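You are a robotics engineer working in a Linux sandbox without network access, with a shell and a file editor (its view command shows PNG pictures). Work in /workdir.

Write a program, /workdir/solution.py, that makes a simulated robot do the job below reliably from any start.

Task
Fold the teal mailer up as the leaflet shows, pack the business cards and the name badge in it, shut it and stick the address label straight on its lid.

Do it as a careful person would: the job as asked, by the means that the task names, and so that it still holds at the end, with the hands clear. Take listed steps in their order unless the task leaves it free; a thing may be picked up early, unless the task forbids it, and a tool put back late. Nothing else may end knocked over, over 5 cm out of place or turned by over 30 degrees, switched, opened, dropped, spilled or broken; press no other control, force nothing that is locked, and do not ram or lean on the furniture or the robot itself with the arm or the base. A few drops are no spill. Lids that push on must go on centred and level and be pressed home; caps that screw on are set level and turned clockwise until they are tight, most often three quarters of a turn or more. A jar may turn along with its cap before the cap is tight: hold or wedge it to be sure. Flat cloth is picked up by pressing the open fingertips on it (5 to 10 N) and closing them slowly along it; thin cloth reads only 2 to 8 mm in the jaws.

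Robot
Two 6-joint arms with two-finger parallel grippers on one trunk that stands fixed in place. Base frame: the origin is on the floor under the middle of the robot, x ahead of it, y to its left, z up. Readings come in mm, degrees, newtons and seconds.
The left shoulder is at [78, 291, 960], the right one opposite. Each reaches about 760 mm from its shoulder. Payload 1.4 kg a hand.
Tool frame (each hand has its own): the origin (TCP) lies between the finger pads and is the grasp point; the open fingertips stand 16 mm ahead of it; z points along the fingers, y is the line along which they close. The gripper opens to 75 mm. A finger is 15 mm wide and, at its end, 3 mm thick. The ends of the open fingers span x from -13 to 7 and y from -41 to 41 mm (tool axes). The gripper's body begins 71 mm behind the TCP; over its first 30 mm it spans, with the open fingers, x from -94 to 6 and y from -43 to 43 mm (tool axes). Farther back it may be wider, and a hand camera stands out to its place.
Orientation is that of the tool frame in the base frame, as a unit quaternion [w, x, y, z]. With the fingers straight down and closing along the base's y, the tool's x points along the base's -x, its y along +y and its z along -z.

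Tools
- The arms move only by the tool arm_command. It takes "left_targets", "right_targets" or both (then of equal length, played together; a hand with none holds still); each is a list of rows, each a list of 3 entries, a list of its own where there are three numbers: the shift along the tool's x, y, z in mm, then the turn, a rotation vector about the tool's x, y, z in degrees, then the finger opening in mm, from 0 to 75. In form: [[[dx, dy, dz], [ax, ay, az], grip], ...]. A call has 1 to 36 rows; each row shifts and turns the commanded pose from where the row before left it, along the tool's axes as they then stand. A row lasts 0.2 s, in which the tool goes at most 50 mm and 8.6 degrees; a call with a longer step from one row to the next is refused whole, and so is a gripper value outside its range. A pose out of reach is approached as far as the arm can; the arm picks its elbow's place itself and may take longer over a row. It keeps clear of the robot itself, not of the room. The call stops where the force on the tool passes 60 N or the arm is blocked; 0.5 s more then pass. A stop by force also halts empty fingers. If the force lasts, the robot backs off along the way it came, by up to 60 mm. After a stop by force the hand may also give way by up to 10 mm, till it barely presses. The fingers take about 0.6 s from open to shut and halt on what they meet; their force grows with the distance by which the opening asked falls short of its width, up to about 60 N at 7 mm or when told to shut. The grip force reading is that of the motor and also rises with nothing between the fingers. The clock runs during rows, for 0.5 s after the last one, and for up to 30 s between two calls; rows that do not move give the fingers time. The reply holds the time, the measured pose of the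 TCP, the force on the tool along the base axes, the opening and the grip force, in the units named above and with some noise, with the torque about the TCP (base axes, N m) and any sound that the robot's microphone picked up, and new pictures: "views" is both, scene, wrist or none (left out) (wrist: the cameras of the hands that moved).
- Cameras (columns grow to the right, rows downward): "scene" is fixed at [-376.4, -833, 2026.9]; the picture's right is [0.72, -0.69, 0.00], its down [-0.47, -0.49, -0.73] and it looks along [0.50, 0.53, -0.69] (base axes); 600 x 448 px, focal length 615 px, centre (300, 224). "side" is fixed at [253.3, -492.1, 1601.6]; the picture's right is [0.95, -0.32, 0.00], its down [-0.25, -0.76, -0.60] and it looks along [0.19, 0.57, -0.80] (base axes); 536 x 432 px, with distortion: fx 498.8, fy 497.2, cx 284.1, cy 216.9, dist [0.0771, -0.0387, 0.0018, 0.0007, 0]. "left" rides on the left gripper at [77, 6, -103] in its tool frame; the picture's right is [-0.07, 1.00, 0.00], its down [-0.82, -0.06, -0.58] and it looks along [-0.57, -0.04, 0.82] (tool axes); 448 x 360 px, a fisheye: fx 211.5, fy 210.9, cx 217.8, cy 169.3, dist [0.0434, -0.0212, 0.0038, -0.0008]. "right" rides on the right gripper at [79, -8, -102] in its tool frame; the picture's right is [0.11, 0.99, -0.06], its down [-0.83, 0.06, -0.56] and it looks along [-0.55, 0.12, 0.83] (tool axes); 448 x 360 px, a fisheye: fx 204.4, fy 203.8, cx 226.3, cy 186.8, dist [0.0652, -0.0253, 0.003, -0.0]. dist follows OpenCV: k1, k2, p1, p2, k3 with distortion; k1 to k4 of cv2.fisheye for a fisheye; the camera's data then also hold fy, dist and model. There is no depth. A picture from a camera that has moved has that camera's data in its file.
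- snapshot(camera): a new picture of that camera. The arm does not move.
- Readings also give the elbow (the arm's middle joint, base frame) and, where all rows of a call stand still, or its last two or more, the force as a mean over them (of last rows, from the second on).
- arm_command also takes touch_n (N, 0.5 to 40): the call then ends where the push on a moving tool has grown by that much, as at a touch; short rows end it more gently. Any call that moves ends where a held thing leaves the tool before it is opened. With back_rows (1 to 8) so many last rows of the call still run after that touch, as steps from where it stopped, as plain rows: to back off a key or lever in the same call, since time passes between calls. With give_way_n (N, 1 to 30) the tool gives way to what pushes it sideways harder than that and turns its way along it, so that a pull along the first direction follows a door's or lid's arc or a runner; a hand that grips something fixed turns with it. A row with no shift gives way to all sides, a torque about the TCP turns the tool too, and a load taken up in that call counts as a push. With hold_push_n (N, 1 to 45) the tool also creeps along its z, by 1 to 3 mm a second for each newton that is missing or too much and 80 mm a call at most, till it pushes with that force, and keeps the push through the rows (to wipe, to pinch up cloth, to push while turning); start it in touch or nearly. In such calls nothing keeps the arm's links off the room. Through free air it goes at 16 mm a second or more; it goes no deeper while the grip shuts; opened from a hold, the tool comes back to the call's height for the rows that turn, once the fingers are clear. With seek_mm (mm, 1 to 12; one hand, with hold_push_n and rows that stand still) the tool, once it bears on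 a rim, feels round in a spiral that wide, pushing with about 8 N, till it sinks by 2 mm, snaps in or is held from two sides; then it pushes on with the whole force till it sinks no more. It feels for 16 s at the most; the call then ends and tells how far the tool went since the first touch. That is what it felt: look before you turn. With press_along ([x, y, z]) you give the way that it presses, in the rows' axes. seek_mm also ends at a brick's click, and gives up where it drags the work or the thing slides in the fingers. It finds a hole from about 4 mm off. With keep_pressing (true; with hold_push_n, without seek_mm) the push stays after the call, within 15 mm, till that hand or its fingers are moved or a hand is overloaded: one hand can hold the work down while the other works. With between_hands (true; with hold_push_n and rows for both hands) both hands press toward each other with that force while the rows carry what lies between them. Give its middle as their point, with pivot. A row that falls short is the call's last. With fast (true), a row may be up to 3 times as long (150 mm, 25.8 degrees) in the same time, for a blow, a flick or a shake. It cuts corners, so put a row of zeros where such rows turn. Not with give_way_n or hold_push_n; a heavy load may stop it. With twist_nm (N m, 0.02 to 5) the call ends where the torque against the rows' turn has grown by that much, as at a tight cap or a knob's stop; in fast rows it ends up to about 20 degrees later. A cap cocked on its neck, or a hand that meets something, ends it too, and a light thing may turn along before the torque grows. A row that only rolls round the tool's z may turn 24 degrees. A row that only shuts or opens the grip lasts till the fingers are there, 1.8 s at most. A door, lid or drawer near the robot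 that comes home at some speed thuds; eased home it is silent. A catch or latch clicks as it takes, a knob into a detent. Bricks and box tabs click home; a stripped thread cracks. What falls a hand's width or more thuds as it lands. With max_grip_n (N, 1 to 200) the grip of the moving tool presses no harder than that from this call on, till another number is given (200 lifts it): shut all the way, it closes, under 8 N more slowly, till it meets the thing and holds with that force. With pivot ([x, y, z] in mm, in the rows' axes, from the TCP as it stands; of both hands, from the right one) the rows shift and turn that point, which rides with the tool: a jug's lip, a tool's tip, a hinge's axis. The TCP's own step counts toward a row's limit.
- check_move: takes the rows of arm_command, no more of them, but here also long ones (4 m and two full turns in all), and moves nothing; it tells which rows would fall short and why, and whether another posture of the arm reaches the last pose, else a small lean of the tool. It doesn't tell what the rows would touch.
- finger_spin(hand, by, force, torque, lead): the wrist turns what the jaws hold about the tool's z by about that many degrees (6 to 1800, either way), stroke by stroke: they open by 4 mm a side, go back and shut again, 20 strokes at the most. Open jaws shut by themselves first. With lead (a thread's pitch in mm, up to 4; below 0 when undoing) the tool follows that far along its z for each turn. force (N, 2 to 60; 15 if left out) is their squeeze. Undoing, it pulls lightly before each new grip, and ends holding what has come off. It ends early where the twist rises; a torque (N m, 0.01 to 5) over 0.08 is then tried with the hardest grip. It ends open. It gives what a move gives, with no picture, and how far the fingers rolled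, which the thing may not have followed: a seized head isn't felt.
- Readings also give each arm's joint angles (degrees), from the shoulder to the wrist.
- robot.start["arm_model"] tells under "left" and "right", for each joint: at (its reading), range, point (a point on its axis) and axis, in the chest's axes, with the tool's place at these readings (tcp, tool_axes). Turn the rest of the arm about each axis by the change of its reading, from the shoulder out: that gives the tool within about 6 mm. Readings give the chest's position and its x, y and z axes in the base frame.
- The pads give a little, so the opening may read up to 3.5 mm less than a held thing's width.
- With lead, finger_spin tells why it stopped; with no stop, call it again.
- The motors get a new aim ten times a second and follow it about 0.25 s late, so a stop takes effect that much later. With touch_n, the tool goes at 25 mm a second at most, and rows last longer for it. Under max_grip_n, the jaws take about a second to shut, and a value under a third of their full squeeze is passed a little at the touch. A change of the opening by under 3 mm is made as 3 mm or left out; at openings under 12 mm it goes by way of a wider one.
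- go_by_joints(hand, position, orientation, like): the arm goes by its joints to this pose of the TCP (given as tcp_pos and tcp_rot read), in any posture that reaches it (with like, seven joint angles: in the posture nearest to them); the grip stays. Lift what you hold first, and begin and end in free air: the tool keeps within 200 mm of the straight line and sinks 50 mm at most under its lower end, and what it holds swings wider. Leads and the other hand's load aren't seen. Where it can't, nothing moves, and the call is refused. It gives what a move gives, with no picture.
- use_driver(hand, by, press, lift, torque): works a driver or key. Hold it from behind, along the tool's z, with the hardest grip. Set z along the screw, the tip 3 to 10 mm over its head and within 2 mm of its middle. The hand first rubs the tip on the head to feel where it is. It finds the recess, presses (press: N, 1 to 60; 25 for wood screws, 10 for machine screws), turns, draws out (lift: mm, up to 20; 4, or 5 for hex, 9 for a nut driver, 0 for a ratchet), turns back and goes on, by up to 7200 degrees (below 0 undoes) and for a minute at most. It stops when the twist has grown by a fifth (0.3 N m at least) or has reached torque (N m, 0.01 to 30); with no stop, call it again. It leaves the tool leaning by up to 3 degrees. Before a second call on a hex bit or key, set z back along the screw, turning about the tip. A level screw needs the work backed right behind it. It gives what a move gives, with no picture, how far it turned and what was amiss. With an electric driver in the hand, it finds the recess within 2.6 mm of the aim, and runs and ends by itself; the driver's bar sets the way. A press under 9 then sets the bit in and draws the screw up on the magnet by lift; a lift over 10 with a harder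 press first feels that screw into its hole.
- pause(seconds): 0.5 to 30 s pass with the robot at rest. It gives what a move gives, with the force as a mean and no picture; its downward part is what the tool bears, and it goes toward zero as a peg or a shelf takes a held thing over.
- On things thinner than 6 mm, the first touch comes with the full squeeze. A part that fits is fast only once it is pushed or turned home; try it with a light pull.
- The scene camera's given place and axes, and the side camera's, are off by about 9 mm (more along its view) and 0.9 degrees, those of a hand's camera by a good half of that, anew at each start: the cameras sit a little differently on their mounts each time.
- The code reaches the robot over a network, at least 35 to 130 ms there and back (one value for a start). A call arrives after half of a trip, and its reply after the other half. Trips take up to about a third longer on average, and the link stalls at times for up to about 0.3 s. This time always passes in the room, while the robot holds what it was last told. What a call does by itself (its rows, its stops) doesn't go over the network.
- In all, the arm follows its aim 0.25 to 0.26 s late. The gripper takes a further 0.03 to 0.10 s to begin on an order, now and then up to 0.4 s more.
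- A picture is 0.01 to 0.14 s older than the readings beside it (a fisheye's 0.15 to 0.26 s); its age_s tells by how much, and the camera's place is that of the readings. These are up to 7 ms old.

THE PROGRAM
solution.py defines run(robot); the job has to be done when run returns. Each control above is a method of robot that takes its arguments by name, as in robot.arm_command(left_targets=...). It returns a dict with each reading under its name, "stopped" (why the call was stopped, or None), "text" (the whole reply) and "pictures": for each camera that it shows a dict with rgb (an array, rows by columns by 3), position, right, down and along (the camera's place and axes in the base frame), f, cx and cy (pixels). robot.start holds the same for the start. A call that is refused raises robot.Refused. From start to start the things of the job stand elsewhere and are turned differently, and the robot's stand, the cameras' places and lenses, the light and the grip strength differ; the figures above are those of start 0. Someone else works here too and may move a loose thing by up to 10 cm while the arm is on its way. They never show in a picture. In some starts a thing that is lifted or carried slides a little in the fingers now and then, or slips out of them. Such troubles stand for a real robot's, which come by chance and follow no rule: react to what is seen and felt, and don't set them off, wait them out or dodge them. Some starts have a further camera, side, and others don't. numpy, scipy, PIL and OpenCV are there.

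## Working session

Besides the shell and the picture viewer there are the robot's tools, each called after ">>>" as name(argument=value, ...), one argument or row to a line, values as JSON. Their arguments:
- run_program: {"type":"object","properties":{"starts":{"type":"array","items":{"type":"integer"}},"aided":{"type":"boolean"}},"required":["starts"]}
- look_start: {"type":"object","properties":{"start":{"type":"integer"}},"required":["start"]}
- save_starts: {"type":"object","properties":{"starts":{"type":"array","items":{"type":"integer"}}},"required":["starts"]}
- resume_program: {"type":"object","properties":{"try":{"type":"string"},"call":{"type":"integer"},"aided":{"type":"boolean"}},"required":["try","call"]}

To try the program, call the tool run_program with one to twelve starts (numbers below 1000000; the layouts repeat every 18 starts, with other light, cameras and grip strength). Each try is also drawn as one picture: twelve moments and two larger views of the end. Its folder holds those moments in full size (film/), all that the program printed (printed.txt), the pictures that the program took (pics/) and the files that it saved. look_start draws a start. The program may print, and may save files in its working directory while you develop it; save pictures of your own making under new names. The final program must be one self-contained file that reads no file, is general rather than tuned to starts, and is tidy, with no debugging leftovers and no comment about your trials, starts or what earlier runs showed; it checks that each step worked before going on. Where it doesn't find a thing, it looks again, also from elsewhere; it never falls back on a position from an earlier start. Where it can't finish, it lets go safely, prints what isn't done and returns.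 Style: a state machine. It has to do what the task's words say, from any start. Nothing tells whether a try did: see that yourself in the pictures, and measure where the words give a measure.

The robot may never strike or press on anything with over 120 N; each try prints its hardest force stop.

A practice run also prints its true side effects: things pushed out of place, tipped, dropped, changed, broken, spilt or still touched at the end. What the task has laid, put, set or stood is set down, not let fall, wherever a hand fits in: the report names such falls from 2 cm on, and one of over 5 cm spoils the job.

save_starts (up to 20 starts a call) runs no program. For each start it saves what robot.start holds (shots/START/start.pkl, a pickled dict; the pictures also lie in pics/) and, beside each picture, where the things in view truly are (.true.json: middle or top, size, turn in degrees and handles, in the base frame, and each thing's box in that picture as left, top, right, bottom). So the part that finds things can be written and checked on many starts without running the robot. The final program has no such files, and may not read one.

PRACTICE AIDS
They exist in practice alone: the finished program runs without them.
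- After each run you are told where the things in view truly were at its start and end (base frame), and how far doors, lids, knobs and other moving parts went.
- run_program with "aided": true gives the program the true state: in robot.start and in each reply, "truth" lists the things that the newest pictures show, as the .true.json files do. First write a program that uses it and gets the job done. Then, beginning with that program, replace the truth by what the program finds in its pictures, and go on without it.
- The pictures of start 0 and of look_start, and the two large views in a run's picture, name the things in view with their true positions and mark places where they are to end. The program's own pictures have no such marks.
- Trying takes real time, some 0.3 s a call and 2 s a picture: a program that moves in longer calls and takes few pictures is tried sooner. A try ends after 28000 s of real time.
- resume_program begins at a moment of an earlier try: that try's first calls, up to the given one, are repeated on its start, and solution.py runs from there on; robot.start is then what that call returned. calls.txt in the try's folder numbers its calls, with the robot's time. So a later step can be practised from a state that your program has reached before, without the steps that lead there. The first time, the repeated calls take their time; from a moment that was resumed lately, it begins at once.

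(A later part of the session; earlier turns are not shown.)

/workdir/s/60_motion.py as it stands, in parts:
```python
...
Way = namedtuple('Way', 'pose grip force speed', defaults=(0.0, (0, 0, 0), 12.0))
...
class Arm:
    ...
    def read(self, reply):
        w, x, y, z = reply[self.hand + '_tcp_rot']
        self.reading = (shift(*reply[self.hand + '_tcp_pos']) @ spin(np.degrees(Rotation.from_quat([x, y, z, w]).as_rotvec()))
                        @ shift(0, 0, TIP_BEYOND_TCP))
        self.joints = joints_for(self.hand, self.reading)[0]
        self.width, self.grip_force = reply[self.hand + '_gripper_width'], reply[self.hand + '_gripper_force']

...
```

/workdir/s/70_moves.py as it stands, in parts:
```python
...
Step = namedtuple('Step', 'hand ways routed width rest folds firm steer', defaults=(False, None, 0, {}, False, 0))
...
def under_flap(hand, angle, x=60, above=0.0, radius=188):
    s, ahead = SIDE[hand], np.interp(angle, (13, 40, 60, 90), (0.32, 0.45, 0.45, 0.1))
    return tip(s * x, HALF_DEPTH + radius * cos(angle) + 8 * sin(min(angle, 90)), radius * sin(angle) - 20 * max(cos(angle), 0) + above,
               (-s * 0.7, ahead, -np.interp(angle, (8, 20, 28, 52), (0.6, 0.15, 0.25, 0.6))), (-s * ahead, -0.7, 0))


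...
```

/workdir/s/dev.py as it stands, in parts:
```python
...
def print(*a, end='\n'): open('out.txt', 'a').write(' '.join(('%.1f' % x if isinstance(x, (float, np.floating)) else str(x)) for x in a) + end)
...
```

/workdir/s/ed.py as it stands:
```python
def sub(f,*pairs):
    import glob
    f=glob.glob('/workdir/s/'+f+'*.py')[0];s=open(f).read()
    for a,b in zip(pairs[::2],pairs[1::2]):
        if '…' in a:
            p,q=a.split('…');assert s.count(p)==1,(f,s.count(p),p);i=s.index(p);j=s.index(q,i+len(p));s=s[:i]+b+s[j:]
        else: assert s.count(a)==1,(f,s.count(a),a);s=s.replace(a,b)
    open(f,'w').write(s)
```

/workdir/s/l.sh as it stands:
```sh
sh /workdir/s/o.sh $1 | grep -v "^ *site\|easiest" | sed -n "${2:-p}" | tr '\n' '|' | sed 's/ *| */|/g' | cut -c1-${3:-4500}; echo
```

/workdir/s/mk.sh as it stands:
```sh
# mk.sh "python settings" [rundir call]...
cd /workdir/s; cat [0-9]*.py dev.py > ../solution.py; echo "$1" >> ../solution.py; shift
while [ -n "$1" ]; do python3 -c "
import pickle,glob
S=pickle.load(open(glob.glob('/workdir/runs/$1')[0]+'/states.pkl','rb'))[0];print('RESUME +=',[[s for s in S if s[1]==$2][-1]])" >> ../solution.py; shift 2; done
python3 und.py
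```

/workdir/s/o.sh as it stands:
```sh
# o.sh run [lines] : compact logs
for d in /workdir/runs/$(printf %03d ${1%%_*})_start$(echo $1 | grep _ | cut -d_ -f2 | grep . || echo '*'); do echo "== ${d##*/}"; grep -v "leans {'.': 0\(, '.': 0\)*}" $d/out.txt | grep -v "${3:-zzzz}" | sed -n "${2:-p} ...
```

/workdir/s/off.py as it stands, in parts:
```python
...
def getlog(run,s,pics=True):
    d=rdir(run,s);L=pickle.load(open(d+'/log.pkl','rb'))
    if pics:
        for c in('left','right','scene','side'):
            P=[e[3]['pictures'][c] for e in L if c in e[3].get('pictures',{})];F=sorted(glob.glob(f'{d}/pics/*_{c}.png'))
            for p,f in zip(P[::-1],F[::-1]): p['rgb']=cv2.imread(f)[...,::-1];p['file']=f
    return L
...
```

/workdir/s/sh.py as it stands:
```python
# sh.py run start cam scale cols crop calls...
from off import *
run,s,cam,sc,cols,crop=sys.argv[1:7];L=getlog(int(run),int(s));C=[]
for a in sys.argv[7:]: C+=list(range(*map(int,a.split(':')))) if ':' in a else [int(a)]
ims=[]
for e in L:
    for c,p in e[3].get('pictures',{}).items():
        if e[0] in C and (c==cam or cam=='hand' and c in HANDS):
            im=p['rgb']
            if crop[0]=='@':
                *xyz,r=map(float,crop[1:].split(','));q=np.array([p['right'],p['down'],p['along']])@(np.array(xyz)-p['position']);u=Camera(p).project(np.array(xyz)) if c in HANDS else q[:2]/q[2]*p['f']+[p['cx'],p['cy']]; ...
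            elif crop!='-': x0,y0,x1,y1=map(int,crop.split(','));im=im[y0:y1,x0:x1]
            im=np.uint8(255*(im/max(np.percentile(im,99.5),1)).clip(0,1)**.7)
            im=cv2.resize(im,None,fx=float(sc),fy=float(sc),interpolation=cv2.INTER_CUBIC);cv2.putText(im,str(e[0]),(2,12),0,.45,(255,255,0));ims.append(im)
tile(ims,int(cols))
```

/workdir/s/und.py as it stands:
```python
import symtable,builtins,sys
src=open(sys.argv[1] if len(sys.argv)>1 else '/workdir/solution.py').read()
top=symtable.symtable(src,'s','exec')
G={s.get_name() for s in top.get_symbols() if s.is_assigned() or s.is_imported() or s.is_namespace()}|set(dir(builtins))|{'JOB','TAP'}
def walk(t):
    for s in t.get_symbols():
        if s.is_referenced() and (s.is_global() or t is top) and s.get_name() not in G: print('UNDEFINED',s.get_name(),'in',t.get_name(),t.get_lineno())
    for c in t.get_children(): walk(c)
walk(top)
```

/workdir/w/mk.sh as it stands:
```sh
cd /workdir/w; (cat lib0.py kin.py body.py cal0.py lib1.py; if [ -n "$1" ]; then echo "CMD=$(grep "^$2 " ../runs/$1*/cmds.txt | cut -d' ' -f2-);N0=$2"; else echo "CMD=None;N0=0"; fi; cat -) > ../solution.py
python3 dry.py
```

```bash
cd /workdir/s && sh q.sh 109_11 '1,/#400/p' 2500 | head -60; cat q.sh; sed -n 1,75p dev.py | cut -c1-220
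```

```text
== 109_start11|#0 survey|M 401,40/-105 edge [297.3 477.1 755.8] -0.8|#144 lay_out_blank|T 382,-1/-91|#157|T 385,2/-90 fr=69|#172|#172 fold_front|T 385,3/-90 fr=88 lfe=-9 rfe=-9|#186|#186 fold_back|grasp 37.2 37.4 1.8|!#195 stop row 7 (right hand): the held thing left the tool heard: crack|grasp 36.4 36.4 0.1|grasp 35.6 35.3 0.1|grasp 34.8 34.4 0.0|grasp 34.0 34.4 0.1|grasp 33.2 33.3 0.1|grasp 32.4 32.8 1.9|aside name badge [ 515 -320 771.8] 6.1 52.0|T 382,18/-85|#227|T 376,38/-81|#247|T 370,51/-76|#266|T 393,0/-90 rfe=0|T 389,17/-85 rfe=-9|#294|T 383,28/-80|#315|T 377,39/-75 lfe=0|#337|T 395,0/-90|T 393,16/-85 lfe=-9|#369|T 389,29/-81|#389|T 382,42/-76|#409|T 397,0/-90 lfe=0|T 398,14/-84 lfe=-9|#439|T 392,27/-80|#462|T 385,36/-76|#484|T 395,1/-90 lfe=0|T 392,15/-85 lfe=-9|#514|T 384,27/-80|Not done: fold back, fold ears, fold sides, pack, fold wings, fold flap, shut, take label, stick label, press label, inspect|T 384,27/-80 lfe=0|M [-0.1 0.5 0.1] ?0.00 lfe=-8|#543 t1351 real 1324 cpu 70|

# short log: no step lines, no leans; states only when they change
sh /workdir/s/o.sh $1 | grep -v "^ *site\|easiest\|^ *\.[0-9]\|leans" | sed -n "${2:-p}" | awk '/^#/{ if ($3==p && NF==3) {print $1; next}; p=$3; if (NF==3) {print $1, $3; next} } {print}' | tr '\n' '|' | sed 's/ *| */|/g;s/,7[456][0-9]\//\//g' | cut -c1-${3:-4500}; echo


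# ---- DEV
import pickle, time, traceback, zlib, base64, io, builtins
np.set_printoptions(precision=1, suppress=True, linewidth=200)
def print(*a, end='\n'): open('out.txt', 'a').write(' '.join(('%.1f' % x if isinstance(x, (float, np.floating)) else str(x)) for x in a) + end)
def LOG(*a): print('   ', *[{k[0]: int(v) for k, v in x.items()} if isinstance(x, dict) else x for x in a])
SHORT = lambda n: ''.join(w[0] for w in n.split()) if ' ' in n else n[:2].replace('li', 'LID')
TN = {'front': 'front wall', 'back': 'back wall', 'lid': 'lid', 'flap': 'tuck flap'}
for _s in HANDS: TN.update({f'{_s} {a}': f'{_s} {b}' for a, b in (('front ear',) * 2, ('back ear',) * 2, ('wing', 'lid wing'), ('outer', 'outer wall'), ('top', 'wall top'), ('inner', 'inner wall'))})
TN = {k: 'teal mailer ' + v for k, v in TN.items()}; TN['floor'] = 'teal mailer'
TC = {'floor': (0, 0), 'lid': (0, 166.7), 'flap': (0, 246.5), 'back': (0, 83.9), 'front': (0, -83.9)}
for _s in HANDS: TC.update({f'{_s} {n}': (SIDE[_s] * x, y) for n, (x, y) in {'wing': (114.2, 168.2), 'back ear': (122.6, 82.4), 'front ear': (122.6, -82.4), 'outer': (129.8, 0), 'top': (161.2, 0), 'inner': (192, 0)}.item
def true_mailer(T, fresh, old=None):
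    ang = np.array([T[TN[n]].get('now', 0) if TN[n] in fresh or (old is None and TN[n] in T) else (0 if old is None else old[n]) for n in PANEL], float)
    m = Mailer(np.eye(4), ang); N = [n for n in PANEL if TN[n] in fresh and all(TN[PANELS[k].name] in fresh for k in hangs_on(PANEL[n]))]
    f = T['teal mailer']
    for n in PANEL:
        kids = [k for k in PANEL if k != n and MOVED_BY[PANEL[k], PANEL[n]] and TN[k] in fresh]
        if kids and TN[n] not in fresh and 'teal mailer' in fresh:
            p = m.moved(shift(*f['centre']) @ turn(Z, f['yaw']))
            ang[PANEL[n]] = min(range(0, 120, 2), key=lambda a: sum(norm(place(p.folded({n: a}).frames[PANEL[k]] @ shift(*TC[k], 0)) - T[TN[k]]['centre']) for k in kids))
    if len(N) < 4: return Mailer(shift(*f['centre']) @ turn(Z, f['yaw']), ang)
    A = np.array([place(m.frames[PANEL[n]] @ shift(*TC[n], 0)) for n in N]); B = np.array([T[TN[n]]['centre'] for n in N])
    R = turn(Z, np.degrees(np.angle((((B - B.mean(0))[:, :2] @ [1, 1j]) * ((A - A.mean(0))[:, :2] @ [1, 1j]).conj()).sum())))
    return Mailer(shift(*B.mean(0)) @ R @ shift(*-A.mean(0)), ang)
def brief(m, g=None): return '%d,%d,%d/%.0f ' % (*place(m.pose).round(), yaw_of(m.pose)) + ' '.join('%s=%.0f' % (SHORT(n), m[n]) for n in PANEL if (abs(m[n]) > 2.5 if g is None else abs(m[n] - g.get(n, 0)) > 3.5 and not 
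class Tap:
    def __init__(s, r): s.r = r; s.start = r.start; s.Refused = r.Refused; s.n = 0; s.t = 0; s.log = []; s.T = {}; s.age = {}; s.states = []; s.tracks = []; s.note('start', {}, r.start)
    def note(s, name, k, r):
        for t in r.get('truth', []):
            o = s.T.get(t['name'])
            if o and 'mailer' not in t['name'] and 'slat' not in t['name'] and t['name'] not in JOB.bench.packed and JOB.hands[RIGHT].load is None and norm(np.subtract(o['centre'], t['centre'])[:2]) > 8: print('   ~#%d' 
            s.T[t['name']] = t; s.age[t['name']] = s.n
        s.t = r['time_s'] if 'time_s' in r else s.t
        j = globals().get('JOB')
        s.log.append((s.n, name, k, {a: ({c: {u: v for u, v in p.items() if u != 'rgb'} for c, p in b.items()} if a == 'pictures' else b) for a, b in r.items() if a != 'text'},
                      j and {h: (j.hands[h].command, j.hands[h].wanted, j.hands[h].aim.pose, j.hands[h].aim.force, j.hands[h].errors) for h in HANDS}))
        ex = [f'{a}: {r[a]}'.split('; the comm')[0].replace('stopped: stopped in', 'stop')[:110] for a in r if (a not in s.start or a == 'stopped') and not a.startswith(('stopped ', 'stops ')) and r[a] is not None and no
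        if ex: print('   !#%d' % s.n, *ex)
    def fresh(s, n): return {k for k, a in s.age.items() if a >= n}
    def __getattr__(s, name):
        def call(**k):
            if name == 'arm_command' and globals().get('FILM'): k['views'] = 'scene'
            r = getattr(s.r, name)(**k); s.n += 1; s.note(name, k, r); return r
        return call
class _P(pickle.Pickler):
    def persistent_id(s, o):
        if isinstance(o, Tap): return 'TAP'
        if isinstance(o, type) and globals().get(o.__name__) is o and o.__name__ != 'Counter': return o.__name__
class _U(pickle.Unpickler):
    def persistent_load(s, n): return globals()[n]
def dump_job(j):
    d = j.bench.distances; j.bench.distances = None; f = io.BytesIO(); _P(f).dump(j); j.bench.distances = d; return zlib.compress(f.getvalue())
def load_job(b):
    j = _U(io.BytesIO(zlib.decompress(b))).load(); j.bench.set_clutter(j.bench.clutter)
    f = Job(type('R', (), {'start': dict(TAP.start, pictures={h: dict(rgb=np.random.rand(30, 30, 3), f=1, fy=1, cx=1, cy=1, dist=[0], position=[0, 0, 0], along=[0, 0, 1], right=[1, 0, 0]) for h in HANDS})}))
    for get in (lambda j: j, lambda j: j.bench, lambda j: j.hands, lambda j: j.eyes, lambda j: j.worker, lambda j: j.hands[LEFT], lambda j: j.hands[RIGHT]):
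        for k, v in vars(get(f)).items(): vars(get(j)).setdefault(k, v)
    return j
def save(): pickle.dump(TAP.log, open('log.pkl', 'wb')); pickle.dump((TAP.states, TAP.tracks), open('states.pkl', 'wb'))
def hook(cls, name):
    def deco(f): old = getattr(cls, name); setattr(cls, name, lambda s, *a, **k: f(old, s, *a, **k))
    return deco
@hook(Job, 'advance')
def _(old, s):
    TAP.states.append((TAP.t, TAP.n, s.state, dump_job(s))); print('#%d t%.0f' % (TAP.n, TAP.t), s.state)
    if s.state == STOP or len(TAP.states) > LIMIT: raise SystemExit
    old(s)
@hook(Hands, 'look')
def _(old, s, hand): v = old(s, hand); v.n = TAP.n; return v
@hook(Eyes, 'survey')
def _(old, s):
    old(s); s.G = s.bench.mailer.pose @ inv(true_mailer(TAP.T, TAP.fresh(0)).pose) if TAP.T else None
    LOG('M', brief(s.bench.mailer), 'edge', place(s.bench.corner), yaw_of(s.bench.corner))
```

```bash
cd /workdir/s && sh mk.sh "VERBOSE=1;LIMIT=1;CAMS=('scene','own','other')" 109_start11 266
```

```text
(no output)
```

>>> resume_program(
  try="109_start11",
  call=266,
  aided=true,
)

```text
start 11: the program ran to its end; ended at 667 s after 67 calls; force stops 0; side effects: post badge broken; picture: runs/124_start11/film.png
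truly, at the start (base frame, mm): teal mailer middle [403.0, 37.0, 756.0], turned -106.0 degrees; business cards middle [391.0, -313.0, 764.0], turned -107.0 degrees; teal mailer inside top [407.0, 36.0, 757.0], turned -106.0 degrees; name badge middle [592.0, -224.0, 763.0], turned -152.0 degrees; address label middle [528.0, 324.0, 831.0], turned -118.0 degrees; teal mailer right inner wall middle [351.0, -148.0, 756.0], turned to 0.0 degrees (shut 90.0, open 0.0); teal mailer right wall top middle [359.0, -119.0, 756.0], turned to 0.0 degrees (shut 90.0, open 0.0); teal mailer right outer wall middle [368.0, -89.0, 756.0], turned to 0.0 degrees (shut 90.0, open 0.0); teal mailer right back ear middle [449.0, -104.0, 756.0], turned to 0.0 degrees (shut 90.0, open 0.0); teal mailer right front ear middle [290.0, -59.0, 756.0], turned to -0.0 degrees (shut 90.0, open 0.0); teal mailer left front ear middle [357.0, 177.0, 756.0], turned to -0.0 degrees (shut 90.0, open 0.0); teal mailer front wall middle [322.0, 59.0, 756.0], turned to 0.0 degrees (shut 90.0, open 0.0); teal mailer left outer wall middle [438.0, 162.0, 756.0], turned to 0.0 degrees (shut 90.0, open 0.0); teal mailer left wall top middle [446.0, 192.0, 756.0], turned to 0.0 degrees (shut 90.0, open 0.0); teal mailer right lid wing middle [534.0, -119.0, 756.0], turned to 0.0 degrees (shut 90.0, open 0.0); teal mailer left inner wall middle [455.0, 222.0, 756.0], turned to 0.0 degrees (shut 90.0, open 0.0)
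truly, at the end (base frame, mm): teal mailer middle [388.0, 16.0, 757.0], turned -95.0 degrees; business cards middle [391.0, -313.0, 764.0], turned -107.0 degrees; teal mailer inside top [392.0, 16.0, 758.0], turned -95.0 degrees; name badge middle [512.0, -323.0, 763.0], turned 177.0 degrees; address label middle [528.0, 324.0, 831.0], turned -118.0 degrees; teal mailer left lid wing middle [534.0, 119.0, 835.0], turned to 1.2 degrees (shut 90.0, open 0.0); teal mailer right lid wing middle [515.0, -109.0, 835.0], turned to 1.3 degrees (shut 90.0, open 0.0); teal mailer tuck flap middle [581.0, 0.0, 890.0], turned to -0.2 degrees (shut 90.0, open 0.0); teal mailer lid middle [524.0, 5.0, 834.0], turned to 0.7 degrees (shut 90.0, open 0.0); teal mailer left back ear middle [473.0, 132.0, 776.0], turned to 0.5 degrees (shut 90.0, open 0.0); teal mailer right back ear middle [453.0, -112.0, 775.0], turned to 0.0 degrees (shut 90.0, open 0.0); teal mailer back wall middle [464.0, 10.0, 777.0], turned to 43.5 degrees (shut 90.0, open 0.0); teal mailer left front ear middle [339.0, 143.0, 784.0], turned to -8.8 degrees (shut 90.0, open 0.0); teal mailer right wall top middle [375.0, -145.0, 757.0], turned to -0.0 degrees (shut 90.0, open 0.0); teal mailer right front ear middle [318.0, -101.0, 784.0], turned to -8.8 degrees (shut 90.0, open 0.0); teal mailer left outer wall middle [399.0, 146.0, 757.0], turned to 0.1 degrees (shut 90.0, open 0.0)
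truly, parts that move: teal mailer right inner wall turns from 90 (shut) to 0 (open) degrees: 0 at the start, 0 to 0 on the way, 0 at the end; teal mailer right wall top turns from 90 (shut) to 0 (open) degrees: 0 at the start, 0 to 0 on the way, -0 at the end; teal mailer right outer wall turns from 90 (shut) to 0 (open) degrees: 0 at the start, 0 to 0.2 on the way, 0 at the end; teal mailer right back ear turns from 90 (shut) to 0 (open) degrees: 0 at the start, 0 to 0.1 on the way, 0 at the end; teal mailer right front ear turns from 90 (shut) to 0 (open) degrees: -0 at the start, -8.8 to -0 on the way, -8.8 at the end; teal mailer left front ear turns from 90 (shut) to 0 (open) degrees: -0 at the start, -8.8 to -0 on the way, -8.8 at the end; teal mailer front wall turns from 90 (shut) to 0 (open) degrees: 0 at the start, 0 to 96.1 on the way, 87 at the end; teal mailer left outer wall turns from 90 (shut) to 0 (open) degrees: 0 at the start, 0 to 1.5 on the way, 0.1 at the end
```

```bash
cd /workdir/s && sh l.sh 124_11 p 3000; sed -n 75,117p dev.py | cut -c1-260 | head -24; cat pos.py | cut -c1-400
```

```text
== 124_start11|#266 t584 fold_back|.271 l e0,1,-1 w1.4 M0,1/0/0 lfe=-9 rfe=-9|.275 l e-2,-1,-2 w1.4 M55,11/-14/1 lfe=-9 rfe=-9|.279 l e1,-1,0 w26.5 M56,11/-14/0 lfe=-9 rfe=-9|T 393,-1,758/-90 fr=88 lfe=-9|.288 l e0,1,-1 w1.4 M-1,1/0/0 lfe=-9 rfe=-9|.295 r e1,2,2 w0.0 M-1,1/0/0 lfe=-9|.299 l e-1,-1,-2 w1.4 M-3,-2/0/9 lfe=-9|.303 r e4,2,-3 w0.0 M-6,-3/1/8 lfe=-9 rw=-4|.307 l e-3,-2,-1 w1.4 M-5,-1/2/8 fr=96 lfe=-9|.311 l e1,2,-1 w26.5 M-18,-6/4/3 lfe=-9|.316 l e-2,-1,0 w0.0 M-18,-5/4/0 ba=5 lfe=-9|!#317 the left forearm leant on something, up to 4 N:|.320 r e8,18,0 w0.0 M-21,-8/-5/0 ba=87 LID=8 lfe=-9|.325 r e-1,-1,-2 w0.0 M-21,-7/-5/0 lfe=-9|.329 l e0,2,1 w0.0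 M-20,-7/-5/0 lfe=-9|T 387,19,758/-95 ba=44 rfe=-9|#333 t666 fold_back|#333 t666 real 105 cpu 5|

    LOG('M', brief(s.bench.mailer), 'edge', place(s.bench.corner), yaw_of(s.bench.corner))
@hook(Eyes, 'track')
def _(old, s, views, unsure):
    g = s.bench.mailer; t = None
    if TAP.T and s.G is not None: t = true_mailer(TAP.T, TAP.fresh(min(v.n for v in views)), g); t = t.moved(s.G @ t.pose); LOG('T', brief(t, SHOWN))
    TAP.tracks.append(([v.n for v in views], list(unsure), (g.pose, g.angles), t and (t.pose, t.angles), JOB.state))
    if USE_TRUTH: return 0, t.moved(shift(0, 0, s.bench.height + 1.1 - t.pose[2, 3]) @ t.pose)
    e, m = old(s, views, unsure)
    if t is None: LOG('M', brief(m, SHOWN), *['?%.2f' % e] * int(e > 0.04))
    else:
        d = np.r_[place(m.pose - t.pose)[:2], wrap(yaw_of(m.pose) - yaw_of(t.pose))]; bad = ['%s=%d' % (SHORT(n), m[n]) for n in PANEL if abs(m[n] - t[n]) > (5 if n in unsure or n in ('front', 'back', 'lid') else 16) and 'top' not in n and 'inner' not in n]
        if bad or norm(d[:2]) > 3.5 or abs(d[2]) > 1.2 or e > 0.04: LOG('M', d, '?%.2f' % e, *bad)
    return e, m
@hook(Worker, 'play')
def _(old, s, script, frame, leans=None):
    on = VERBOSE and (VERBOSE == 1 or JOB.state in VERBOSE)
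    if on and CHUNK and (not CHUNK_IF or eval(CHUNK_IF)): script = [st._replace(ways=st.ways[k:k + CHUNK], routed=st.routed and k == 0, **({} if k + CHUNK >= len(st.ways) else dict(width=None, rest=0, folds={}))) for st in script for k in range(0, len(st.ways)
    for st in script:
        try: old(s, [st._replace(rest=0)], frame, leans)
        finally:
            a = s.hands[st.hand]; o = ''
            if on:
                n = TAP.n + 1
                for c in CAMS: TAP.snapshot(camera={'own': st.hand, 'other': OTHER[st.hand]}.get(c, c))
exec(open('offd.py').read())
run,s,h,a,b=sys.argv[1:6];L=getlog(int(run),int(s))
for e in L:
    if int(a)<=e[0]<=int(b) and h+'_tcp_pos' in e[3] and (e[1]!='arm_command' or h+'_targets' in e[2]):
        if e[1]=='snapshot': print(e[0],'snap',end='|'); continue
        r=e[3];w,x,y,z=r[h+'_tcp_rot'];P=shift(*r[h+'_tcp_pos'])@spin(np.degrees(Rotation.from_quat([x,y,z,w]).as_rotvec()))@shift(0,0,TIP_BEYOND_TCP);j=joints_for(h,P)[0]
        T=true_tip_pose(h,j,e[4][h][4]);print(e[0],'%d,%d,%d'%tuple(place(T)),'e%d,%d,%d'%tuple(place(T-e[4][h][2]).round()),'tilt%d'%np.degrees(np.arccos(-T[2,2])),'w%.0f'%r[h+'_gripper_width'],*([np.int32(j)] if len(sys.argv)>6 else []),end='|')
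print()
```

```bash
cd /workdir/s && cat 60_motion.py
```

```text
# -------------------------------------------------------------------------------------- moving

Way = namedtuple('Way', 'pose grip force speed', defaults=(0.0, (0, 0, 0), 12.0))
Way.__doc__ = """A waypoint: fingertip pose, opening, force to exert, and mm a row on the way there."""
ROW_SHIFT, ROW_TURN, CALL_ROWS = 48.0, 8.3, 36
LEAST_GRIP, TOUCHING_GRIP, FULL_GRIP = 0.6, 1, 200      # newtons


class Arm:
    """One arm: what it was told, what it reads, and how its readings differ from the truth."""

    def __init__(self, hand, reply):
        self.hand = hand
        self.errors = ERROR_MEAN.copy()
        self.white = white_of(reply['pictures'][hand]['rgb'])
        self.load = None                        # the thing held, posed in the fingertips' frame
        self.held_width = 0.0
        self.squeeze = FULL_GRIP                # the most that the jaws may press
        self.adrift = False                     # after a row that fell short, its command is only roughly known
        self.read(reply)
        self.camera = Camera(reply['pictures'][hand])
        self.mount = inv(self.reading) @ self.camera.told_pose
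        self.aim = Way(self.pose, WIDE_OPEN)
        self.restart()

    def read(self, reply):
        w, x, y, z = reply[self.hand + '_tcp_rot']
        self.reading = (shift(*reply[self.hand + '_tcp_pos']) @ spin(np.degrees(Rotation.from_quat([x, y, z, w]).as_rotvec()))
                        @ shift(0, 0, TIP_BEYOND_TCP))
        self.joints = joints_for(self.hand, self.reading)[0]
        self.width, self.grip_force = reply[self.hand + '_gripper_width'], reply[self.hand + '_gripper_force']

    def restart(self, command=None):
        """Takes the measured pose as the commanded one, as the robot does after a stop."""
        self.command = self.reading if command is None else command
        self.wanted, self.lead = self.joints, np.zeros(6)
        self.aim = Way(self.pose, self.aim.grip)

    @property
    def pose(self):
        return true_tip_pose(self.hand, self.joints, self.errors)

    def held(self):
        """The thing held, posed in the base frame."""
        return self.load._replace(pose=self.pose @ self.load.pose)

    def has_lost_item(self):
        return self.load is not None and self.grip_force < LEAST_GRIP and self.width < self.held_width - 0.4

    def joints_to_reach(self, poses):
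        """The motor angles at which the fingertips truly are at these poses."""
        joints = joints_for(self.hand, poses)[0]
        for _ in range(3):
            nominal = tip_pose(self.hand, joints) @ inv(true_tip_pose(self.hand, joints, self.errors)) @ poses
            joints = joints_for(self.hand, nominal)[0]
        return joints

    def view(self, picture):
        view = View(picture, self.white)
        view.hand, view.joints, view.reading = self.hand, self.joints, self.reading
        self.correct(view)
        return view

    def correct(self, view):
        view.pose = true_camera_pose(self.hand, view.joints, view.told_pose, self.errors)

    def spheres(self, joints, grip, berth=False):
        """The spheres that cover the arm and what it holds."""
        centres, radii = body_spheres(self.hand, joints, grip, berth)
        if self.load is None:
            return centres, radii
        return np.concatenate([centres, carry(tip_pose(self.hand, joints), self.load.corners())], -2), np.r_[radii, [10] * 8]

    def commands(self, ways):
        """Poses to command for these row-sized steps, led ahead for friction and for the force."""
        joints = self.joints_to_reach(np.array([way.pose for way in ways]))
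        led = pushing_joints(self.hand, joints, [way.force for way in ways])
        for row, wanted in zip(led, joints):
            change = wanted - self.wanted
            self.lead = self.lead + np.clip(np.sign(change) * JOINT_DRAG - self.lead, -np.abs(change), np.abs(change))
            self.wanted = wanted
            row += self.lead
        self.aim = ways[-1]
        return tip_pose(self.hand, np.clip(led, JOINT_LOW + 0.7, JOINT_HIGH - 0.7))

    def force_to_move(self, offset):
        """The force at the fingertips that makes the soft joints give by this much."""
        frames = link_frames(self.hand, self.joints)
        levers = joint_torques(self.hand, frames, place(frames[6]), np.eye(3))
        return np.linalg.solve(1000 * np.radians(levers / JOINT_STIFFNESS) @ levers.T + np.eye(3), offset)

    def row_toward(self, pose, grip):
        """One row that goes as far toward a commanded pose as a row may, and whether it arrives."""
        tcp = shift(0, 0, -TIP_BEYOND_TCP)
        step = inv(self.command @ tcp) @ pose @ tcp
        offset, rotvec = place(step), rotvec_of(step)
        excess = max(1.0, norm(offset) / ROW_SHIFT, norm(rotvec) / ROW_TURN)
        self.command = self.command @ tcp @ shift(*offset / excess) @ spin(rotvec / excess) @ inv(tcp)
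        return [(offset / excess).tolist(), (rotvec / excess).tolist(), float(np.clip(grip, 0, WIDE_OPEN))], excess == 1


def in_rows(starts, plans):
    """Cuts the hands' waypoints into steps of one row each, in step with each other."""
    steps = {hand: [] for hand in plans}
    last = dict(starts)
    for ways in zip(*plans.values()):
        legs = [(last[hand], way) for hand, way in zip(plans, ways)]
        count = 1
        for a, b in legs:
            distance, angle = apart(a.pose, b.pose)
            count = max(count, distance / b.speed, angle / min(7.5, 0.6 * b.speed), norm(np.subtract(a.force, b.force)) / 3)
        fractions = np.linspace(0, 1, int(np.ceil(count - 1e-6)) + 1)[1:]
        for hand, (a, b) in zip(plans, legs):
            steps[hand] += [Way(pose, b.grip, a.force + part * np.subtract(b.force, a.force))
                            for pose, part in zip(blend(a.pose, b.pose, fractions), fractions)]
            last[hand] = b
    return steps


def row_named(text, count):
    """The index of the row that a reply's text names first."""
    numbers = [int(word) for word in text.split() if word.isdigit()] + [1]
    return min(numbers[0], count) - 1


def lookout(hand, x, y, height):
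    out = np.array([x - SHOULDER[hand][X], y - SHOULDER[hand][Y], 0])
    return shift(x, y, height) @ facing(-UP + unit(out) * (norm(out) - 220) / 400, -out)


class Hands:
    """Both arms, moved in true fingertip poses and kept clear of what the bench model holds."""

    def __init__(self, robot, bench):
        self.robot, self.bench = robot, bench
        self.arms = {hand: Arm(hand, robot.start) for hand in HANDS}
        self.random = np.random.default_rng(0)
        self.clicks = 0

    def __getitem__(self, hand):
        return self.arms[hand]

    def take(self, reply):
        for arm in self.arms.values():
            if arm.hand + '_tcp_pos' in reply:
                arm.read(reply)
        self.clicks += str(reply.get('heard', '')).count('click')
        return reply

    def look(self, hand):
        return self[hand].view(self.take(self.robot.snapshot(camera=hand))['pictures'][hand])

    def wait(self, seconds):
        self.take(self.robot.pause(seconds=seconds))

    def play(self, steps):
        """Sends row-sized steps in one call; tells how many of them were done."""
        sent = {hand: [self[hand].command] for hand in steps}
        commands = {hand: self[hand].commands(ways) for hand, ways in steps.items()}
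        rows, origins = {hand: [] for hand in steps}, []
        done = 0
        while done < len(next(iter(steps.values()))) and len(origins) < CALL_ROWS:
            arrived = True
            for hand, ways in steps.items():
                row, there = self[hand].row_toward(commands[hand][done], ways[done].grip)
                rows[hand].append(row)
                sent[hand].append(self[hand].command)
                arrived &= there
            origins.append(done)
            done += arrived
        try:
            reply = self.take(self.robot.arm_command(max_grip_n=min(self[hand].squeeze for hand in rows),
                                                     **{hand + '_targets': rows[hand] for hand in rows}))
        except self.robot.Refused as refusal:
            for hand in steps:
                self[hand].restart(sent[hand][0])
            raise Setback(f'a move was refused: {refusal}') from refusal
        for hand in HANDS if reply['stopped'] else ():
            self[hand].restart()
        if self[RIGHT].has_lost_item():
            raise Setback(f'the {self[RIGHT].load.name} slipped')
        if reply['stopped']:
            if 'left the tool' not in reply['stopped']:
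                raise Setback(reply['stopped'])
            return origins[row_named(reply['stopped'], len(origins))] + 1
        shortfalls = [reply[key] for key in reply if 'out of reach' in key]
        if shortfalls:
            for hand in steps:
                self[hand].restart(sent[hand][row_named(shortfalls[0], len(origins))])
                self[hand].adrift = True
            raise Setback('a pose was out of reach')
        return done

    def together(self, plans):
        """Moves the hands through their waypoints, of which each has equally many."""
        steps = in_rows({hand: self[hand].aim for hand in plans}, plans)
        while any(steps.values()):
            done = self.play({hand: ways[:CALL_ROWS] for hand, ways in steps.items()})
            steps = {hand: ways[done:] for hand, ways in steps.items()}

    def follow(self, hand, ways):
        self.together({hand: ways})

    def settle(self, hand, tolerance=1.5):
        """Leads the command on, in free air, till the hand has really arrived."""
        arm = self[hand]
        for _ in range(2):
            if apart(arm.pose, arm.aim.pose)[0] < tolerance:
                return
            arm.lead = np.clip(arm.lead + 0.8 * (arm.wanted - arm.joints), -1.5, 1.5)
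            self.follow(hand, [arm.aim])

    def press_on(self, hand):
        """Leads a pushing hand on by what it lags behind its aim."""
        arm = self[hand]
        goal, push = arm.aim.pose, unit(arm.aim.force)
        for _ in range(3):
            lag = min(place(goal - arm.pose) @ push, 12)
            if lag < 1.2:
                return
            self.follow(hand, [arm.aim._replace(pose=shift(*lag * push) @ arm.aim.pose, speed=5)])

    def steer(self, hand, ways, most):
        """Goes from waypoint to waypoint against a light load, adding what force it takes to pass through them."""
        arm = self[hand]
        extra = np.subtract(arm.aim.force, ways[0].force, dtype=float)
        for way in ways:
            for _ in range(3):
                self.follow(hand, [way._replace(force=way.force + extra)])
                lag = place(way.pose - arm.pose)
                extra += arm.force_to_move(lag * max(0, 1 - 1.5 / norm(lag)))
                extra /= max(1, norm(extra) / most)
                if norm(lag) < 4.5:
                    break
            if norm(lag) > 16:
                raise Setback(f'something holds the {hand} hand back')

    def grasp(self, hand, width, force):
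        """Closes the jaws on a carton, limited in force against a stiff one and in travel against a soft one."""
        arm = self[hand]
        for opening in width - np.array([3.4, 3.6, 4.2, 5]):
            arm.squeeze = TOUCHING_GRIP
            self.follow(hand, [arm.aim._replace(grip=opening)] * 3)
            arm.squeeze = force
            self.follow(hand, [arm.aim] * 2)
            LOG('grasp', opening, arm.width, arm.grip_force)
            if arm.grip_force > LEAST_GRIP and arm.width < width + 2:
                arm.held_width = arm.width
                return
            self.follow(hand, [arm.aim._replace(grip=width + 12)] * 2)
        raise Setback(f'the {hand} hand finds nothing to hold')

    def let_go(self, hand, slack):
        """Halves a hand's push and squeeze without moving it, opens the jaws, and ends the push."""
        arm = self[hand]
        here, opening = arm.pose, min(arm.width + slack, WIDE_OPEN)
        eased = Way(blend(arm.aim.pose, here, [0.55])[0], max(arm.width - 3.2, arm.aim.grip), 0.5 * np.array(arm.aim.force))
        self.follow(hand, [eased] * 2 + [eased._replace(grip=opening)] * 3 + [Way(here, opening)])

    def clearance(self, hand, joints, grip):
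        """The least gap between an arm at these angles and anything else."""
        other = self[OTHER[hand]]
        centres, radii = other.spheres(joints_for(other.hand, np.array([other.pose, other.command]))[0], other.width, True)
        return np.minimum(self.bench.clearance(*self[hand].spheres(joints, grip)),
                          sphere_gap(self[hand].spheres(joints, grip, True), (np.vstack([centres[0], centres[1, BERTH]]), np.r_[radii, radii[BERTH]])))

    def route(self, hand, goal, grip, margin):
        """A clear way through joint space to a pose, as a list of joint angles, or None."""
        ends = np.array([self[hand].aim.pose, goal])
        count = 260
        vias = blend(*ends, np.clip(self.random.uniform(-0.3, 1.3, count), 0, 1))
        vias[:, :3, 3] += (self.random.normal([-20, -30 * SIDE[hand], 70], 70, (count, 3))
                           * self.random.uniform(0.2, 1.6, (count, 1)))
        backed = [pose for d in (25, 60, 110) for end in ends for pose in (shift(0, 0, d) @ end, end @ shift(0, 0, -d))]
        nodes, reach = joints_for(hand, np.concatenate([ends, backed, vias]))
        gaps = self.clearance(hand, nodes, grip)

        def is_clear(joints):
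            away = norm(place(tip_pose(hand, joints))[:, None] - place(ends), axis=-1)
            return self.clearance(hand, joints, grip) > np.minimum((gaps[:2] - 3 + 0.2 * away).min(1), margin)

        nodes = nodes[(is_clear(nodes) & (reach > 7)) | (np.arange(len(nodes)) < 2)]
        tips = place(tip_pose(hand, nodes))
        lengths = norm(tips[:, None] - tips, axis=-1) + 2 * np.abs(nodes[:, None] - nodes).max(-1)
        costs, checked = lengths + 60, set()
        for _ in range(500):
            total, before = csgraph.dijkstra(costs, indices=0, return_predecessors=True)
            if np.isinf(total[1]):
                break
            chain = [1]
            while chain[0]:
                chain.insert(0, before[chain[0]])
            for a, b in zip(chain, chain[1:]):
                if (a, b) not in checked and not is_clear(np.linspace(nodes[a], nodes[b], int(lengths[a, b] / 14) + 3)).all():
                    costs[a, b] = costs[b, a] = np.inf
                    costs[:, [node for node in (a, b) if node > 1]] += 12
                    break
                checked.add((a, b))
            else:
                return nodes[chain]
        return None

    def go(self, hand, pose, grip=None, speed=36.0):
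        """Takes a hand through free air to a pose."""
        grip = self[hand].aim.grip if grip is None else grip
        if joints_for(hand, pose)[1] < -3:
            raise Setback('a pose is out of reach')
        for margin in (22, 12, 6):
            route = self.route(hand, pose, grip, margin)
            if route is not None:
                break
        else:
            raise Setback('there is no clear way')
        poses = tip_pose(hand, np.vstack([np.linspace(a, b, 120) for a, b in zip(route, route[1:])]))
        steps = inv(poses[:-1]) @ poses[1:]
        effort = np.r_[0, np.cumsum(np.maximum(norm(place(steps), axis=1) / speed, norm(rotvec_of(steps), axis=1) / 7.2))]
        paces = np.r_[0.35, 0.7, np.ones(int(effort[-1])), 0.6, 0.3, 0.1]
        marks = np.searchsorted(effort, np.cumsum(paces)[:-1] / paces.sum() * effort[-1])
        self.follow(hand, [Way(step, grip, speed=ROW_SHIFT) for step in list(poses[marks]) + [pose]])

    def park(self, hand):
        self.go(hand, lookout(hand, 300, -380 * SIDE[hand], 1020))

    def realign(self, hand):
        """Gives a hand in free air a known command again, in the usual posture, and parks it."""
        arm = self[hand]
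        arm.restart()
        x, y, z, w = Rotation.from_matrix(arm.command[:3, :3]).as_quat()
        try:
            self.take(self.robot.go_by_joints(hand=hand, position=place(arm.command @ shift(0, 0, -TIP_BEYOND_TCP)).tolist(),
                                              orientation=[w, x, y, z], like=np.insert(arm.joints, 2, 0).tolist()))
        except self.robot.Refused as refusal:
            print(f'the {hand} hand goes on from where it reads: {refusal}')
        arm.adrift = False
        self.park(hand)

    def make_way(self, hand, poses):
        """Parks the other hand if it is in the way of these poses."""
        other = self[OTHER[hand]]
        spheres = self[hand].spheres(joints_for(hand, poses)[0], WIDE_OPEN / 2, True)
        if sphere_gap(spheres, other.spheres(other.joints, other.width, True)).min() < 25:
            self.park(other.hand)
```

```bash
cd /workdir/s && cat > /tmp/a.py <<'E'
exec(open('offd.py').read())
for run,a,b in ((109,276,294),(124,281,322)):
  L=getlog(run,11)
  for e in L:
    if a<=e[0]<=b and e[1]=='arm_command':
        h='left' if 'left_targets' in e[2] else 'right'; r=e[3]
        print(e[0],h[0],len(e[2][h+'_targets']),e[2].get('max_grip_n'),np.int32(r[h+'_tcp_pos']),r[h+'_gripper_width'],r[h+'_gripper_force'],end='|')
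  print()
E
python3 /tmp/a.py
```

```text
276 l 9 None [334  55 804] 1.4 50.7|277 r 10 None [ 635 -136  840] 0.0 38.0|278 r 1 None [ 631 -136  835] 0.0 38.6|279 r 1 None [ 631 -136  838] 0.0 37.8|280 r 7 None [ 632 -136  768] 0.0 38.1|281 l 4 None [332  65 828] 1.4 51.4|282 r 9 None [632 -67 783] 0.0 38.6|283 l 4 None [332  58 804] 1.4 51.2|284 l 8 None [333  91 850] 26.5 0.0|285 l 7 None [396  34 842] 0.0 35.4|286 l 11 None [395  35 773] 0.0 35.4|287 r 23 None [417 -67 947] 0.0 38.5|289 r 19 None [ 595 -149  860] 0.0 38.1|290 l 10 None [396  35 843] 0.0 35.1|291 l 20 None [ 465  113 1011] 74.9 0.0|292 r 11 None [ 446 -142 1006] 74.9 0.0|
281 r 10 200 [ 478 -149  974] 75.1 0.0|284 l 21 200 [332  92 852] 34.4 0.0|285 l 9 200 [334  55 803] 1.4 51.0|289 r 10 200 [ 635 -137  842] 0.0 38.1|290 r 1 200 [ 632 -136  837] 0.0 38.2|291 r 1 200 [ 632 -136  836] 0.0 37.8|292 r 7 200 [ 634 -137  770] 0.0 38.7|296 l 4 200 [333  65 828] 1.4 50.6|300 r 9 200 [631 -67 783] 0.0 37.4|304 l 4 200 [332  58 803] 1.4 50.9|308 l 8 200 [333  91 850] 26.5 0.1|312 l 7 200 [396  34 841] 0.0 35.2|313 l 11 200 [395  35 773] 0.0 35.4|317 r 23 200 [434 -75 949] 0.0 38.0|322 r 19 200 [ 595 -149  859] 0.0 38.7|
```

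```bash
cd /workdir/s && cat > /tmp/a.py <<'E'
exec(open('offd.py').read())
L=getlog(124,11)
for e in L:
    if e[0] in (293,294,295,297,298,299,301,302,303,305,306,307,309,310):
        print(e[0],e[2],e[3].get('time_s'),[(t['name'][12:],t['centre'],t.get('now')) for t in e[3].get('truth',[]) if any(k in t['name'] for k in ('flap','wing'))])
E
python3 /tmp/a.py; python3 sh.py 124 11 right 1.5 3 - 294 299 302
```

```text
293 {'camera': 'scene'} None [('right lid wing', [565.0, -116.0, 757.0], 0.4), ('tuck flap', [643.0, -2.0, 757.0], 0.2)]
294 {'camera': 'right'} None [('right lid wing', [565.0, -116.0, 757.0], 0.4), ('tuck flap', [643.0, -2.0, 757.0], 0.2)]
295 {'camera': 'left'} None [('right lid wing', [565.0, -116.0, 757.0], 0.4), ('tuck flap', [643.0, -2.0, 757.0], 0.2)]
297 {'camera': 'scene'} None [('right lid wing', [561.0, -116.0, 794.0], 0.4), ('tuck flap', [639.0, -3.0, 773.0], 0.2)]
298 {'camera': 'left'} None [('right lid wing', [561.0, -116.0, 794.0], 0.4), ('tuck flap', [639.0, -3.0, 773.0], 0.2)]
299 {'camera': 'right'} None [('right lid wing', [561.0, -116.0, 794.0], 0.4), ('tuck flap', [639.0, -3.0, 773.0], 0.2)]
301 {'camera': 'scene'} None [('tuck flap', [639.0, 8.0, 791.0], 0.2), ('right lid wing', [563.0, -107.0, 803.0], -3.5)]
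302 {'camera': 'right'} None [('tuck flap', [639.0, 8.0, 791.0], 0.2), ('right lid wing', [563.0, -107.0, 804.0], -3.5)]
303 {'camera': 'left'} None [('tuck flap', [639.0, 8.0, 791.0], 0.2), ('right lid wing', [563.0, -107.0, 804.0], -3.5)]
305 {'camera': 'scene'} None [('right lid wing', [563.0, -108.0, 793.0], 1.9), ('tuck flap', [637.0, 8.0, 807.0], 0.2)]
306 {'camera': 'left'} None [('right lid wing', [563.0, -108.0, 793.0], 1.9), ('tuck flap', [637.0, 8.0, 807.0], 0.2)]
307 {'camera': 'right'} None [('right lid wing', [563.0, -108.0, 793.0], 1.9), ('tuck flap', [637.0, 8.0, 807.0], 0.2)]
309 {'camera': 'scene'} None [('right lid wing', [564.0, -89.0, 774.0], 1.3), ('tuck flap', [634.0, 30.0, 781.0], 0.2)]
310 {'camera': 'left'} None [('right lid wing', [564.0, -89.0, 774.0], 1.3), ('tuck flap', [634.0, 30.0, 781.0], 0.2)]
```

View /workdir/w/a.png

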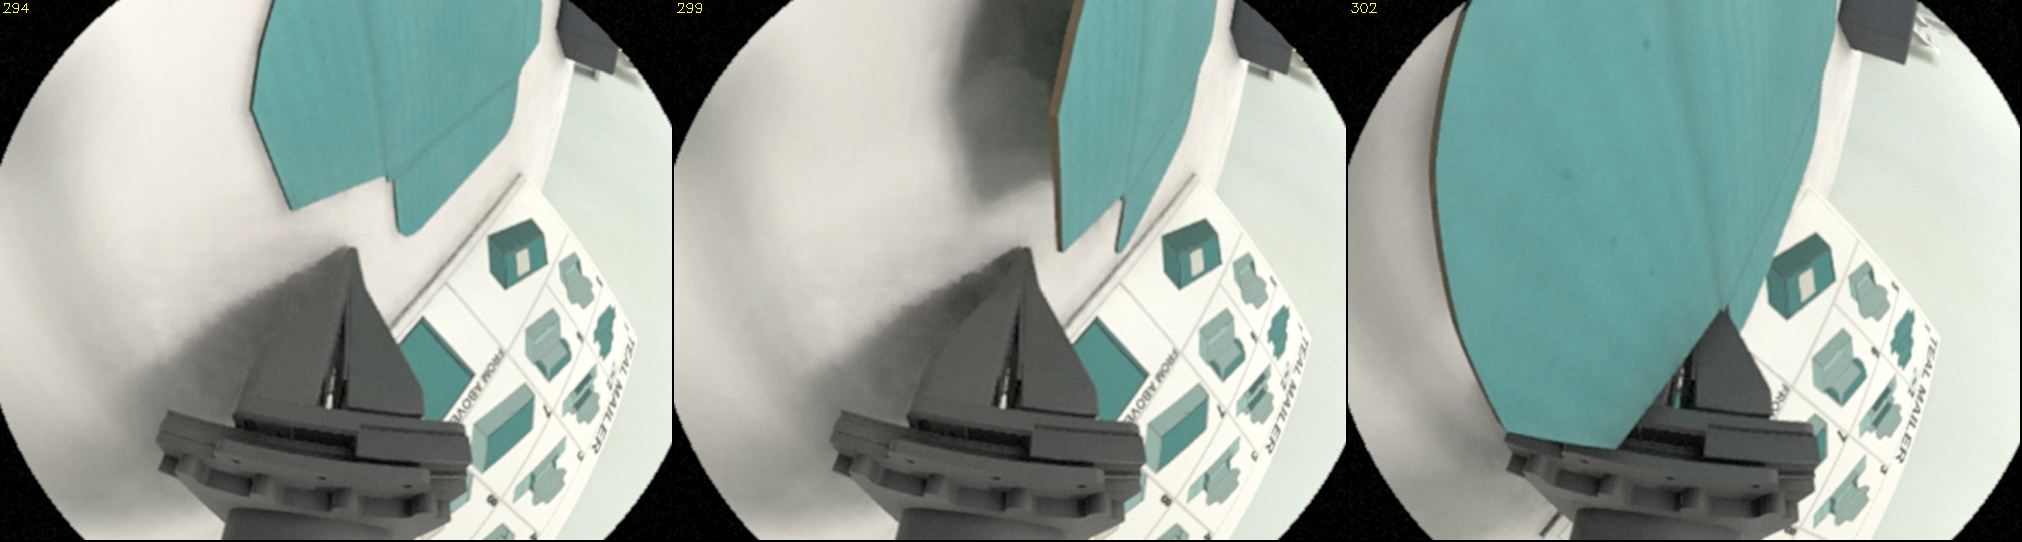

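```bash
cd /workdir/s && grep -n "flap\|LID_HALF" 30_mailer.py | head; cat > /tmp/e.py <<'E'
from ed import sub
sub('70', """               Step(hand, [Way(under_flap(hand, 8, 60, -3)), Way(under_flap(hand, 13, 48), speed=9)]),
""", """               Step(hand, [Way(under_flap(hand, 8, 64, -3)), Way(under_flap(hand, 13, 56), speed=9), Way(under_flap(hand, 20, 52), speed=9)]),
""", "for a in (20, 28, 40, 52, 70, 86, 102)", "for a in (28, 40, 52, 70, 86, 102)")
E
PYTHONPATH=. python3 /tmp/e.py; sh q.sh 105_5 '/fold_back/,/fold_ears/p' 600;  sh q.sh 109_4 '/fold_back/,/fold_ears/p' 900
```

```text
5:LID_DEPTH, LID_HALF_WIDTH, FLAP = 107.9, 92.6, 51.8
23:        Panel('flap', 'lid', (0, 220.7, 0), forward,
#202 fold_back|T 386,19/-96 rfe=-8|#234|T 379,36/-93|#263|T 370,55/-89|#296|T 392,0/-90|T 383,10/-97 fr=82 ba=44 rfe=0|#338|T 381,8/-98 ba=89 lbe=-7 rfe=-7 rbe=-7|#357|#357 fold_ears|

#234 fold_back|T 438,17/-84|#256|T 450,-2/-106|rake 13.7 [ 707.5 -273.3 762.8] -18.7 -107.0|~#275 business cards [ 597 -229 753] 51 0|grasp 60.0 60.0 0.8|grasp 59.2 60.0 7.0|grasp 58.4 59.8 10.9|aside business cards [ 515 -215 762.6] 51.9 17.8|T 450,14/-101|#316|!#332 the left forearm leant on something, up to 5 N:|T 446,30/-104 ba=41|#339|T 447,30/-104 fr=70 ba=91 lbe=-12 rbe=-12|#357|#357 fold_ears|
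```

```bash
cd /workdir/s && sed -n '/^def lift_lid_script/,/^def back_script/p' 70_moves.py | head -18; sed -n 23,25p 30_mailer.py; sh mk.sh "LIMIT=1" 109_start11 266 105_start5 202 109_start4 234
```

```text
def lift_lid_script(hand, mailer):
    """The other hand tips the blank up by its front wall, so that this one gets under the flap and raises the lid."""
    other, s = OTHER[hand], SIDE[hand]
    wall = on_front_wall(other, mailer['front'])
    tipped = shift(-s * 220, 0, 3) @ turn(Y, -s * 8.5) @ shift(s * 220, 0, 0) @ wall
    hold, leave = hold_down(other, 30, 8, 0, (0, 1, -15), 16)
    return (pinch(other, wall)
            + [Step(hand, [Way(under_flap(hand, 8, 122, 70)), Way(under_flap(hand, 8, 122, -3))], True),
               Step(other, [Way(tipped, speed=9)], width=ONE_WALL),
               Step(hand, [Way(under_flap(hand, 8, 64, -3)), Way(under_flap(hand, 13, 56), speed=9), Way(under_flap(hand, 20, 52), speed=9)]),
               Step(other, [Way(wall, speed=9)])]
            + unpinch(other, wall) + hold
            + [Step(hand, [Way(under_flap(hand, a, 52), speed=16) for a in (28, 40, 52, 70, 86, 102)], rest=SET_TIME),
               Step(hand, [Way(under_flap(hand, a), speed=20) for a in (80, 60, 38)] + [Way(under_flap(hand, 38, 135))], folds={'back': 46})]
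            + leave)


def back_script(hand, mailer, peak=None):
        Panel('flap', 'lid', (0, 220.7, 0), forward,
              both_halves([(87, 220.7), (87, 252), (85, 261), (78, 269), (68, 272.5)]))]
    ear = np.array([(98.4, 57.5), (146.7, 57.5), (146.7, 95.5), (122, 109.5), (98.4, 111.3)])
```

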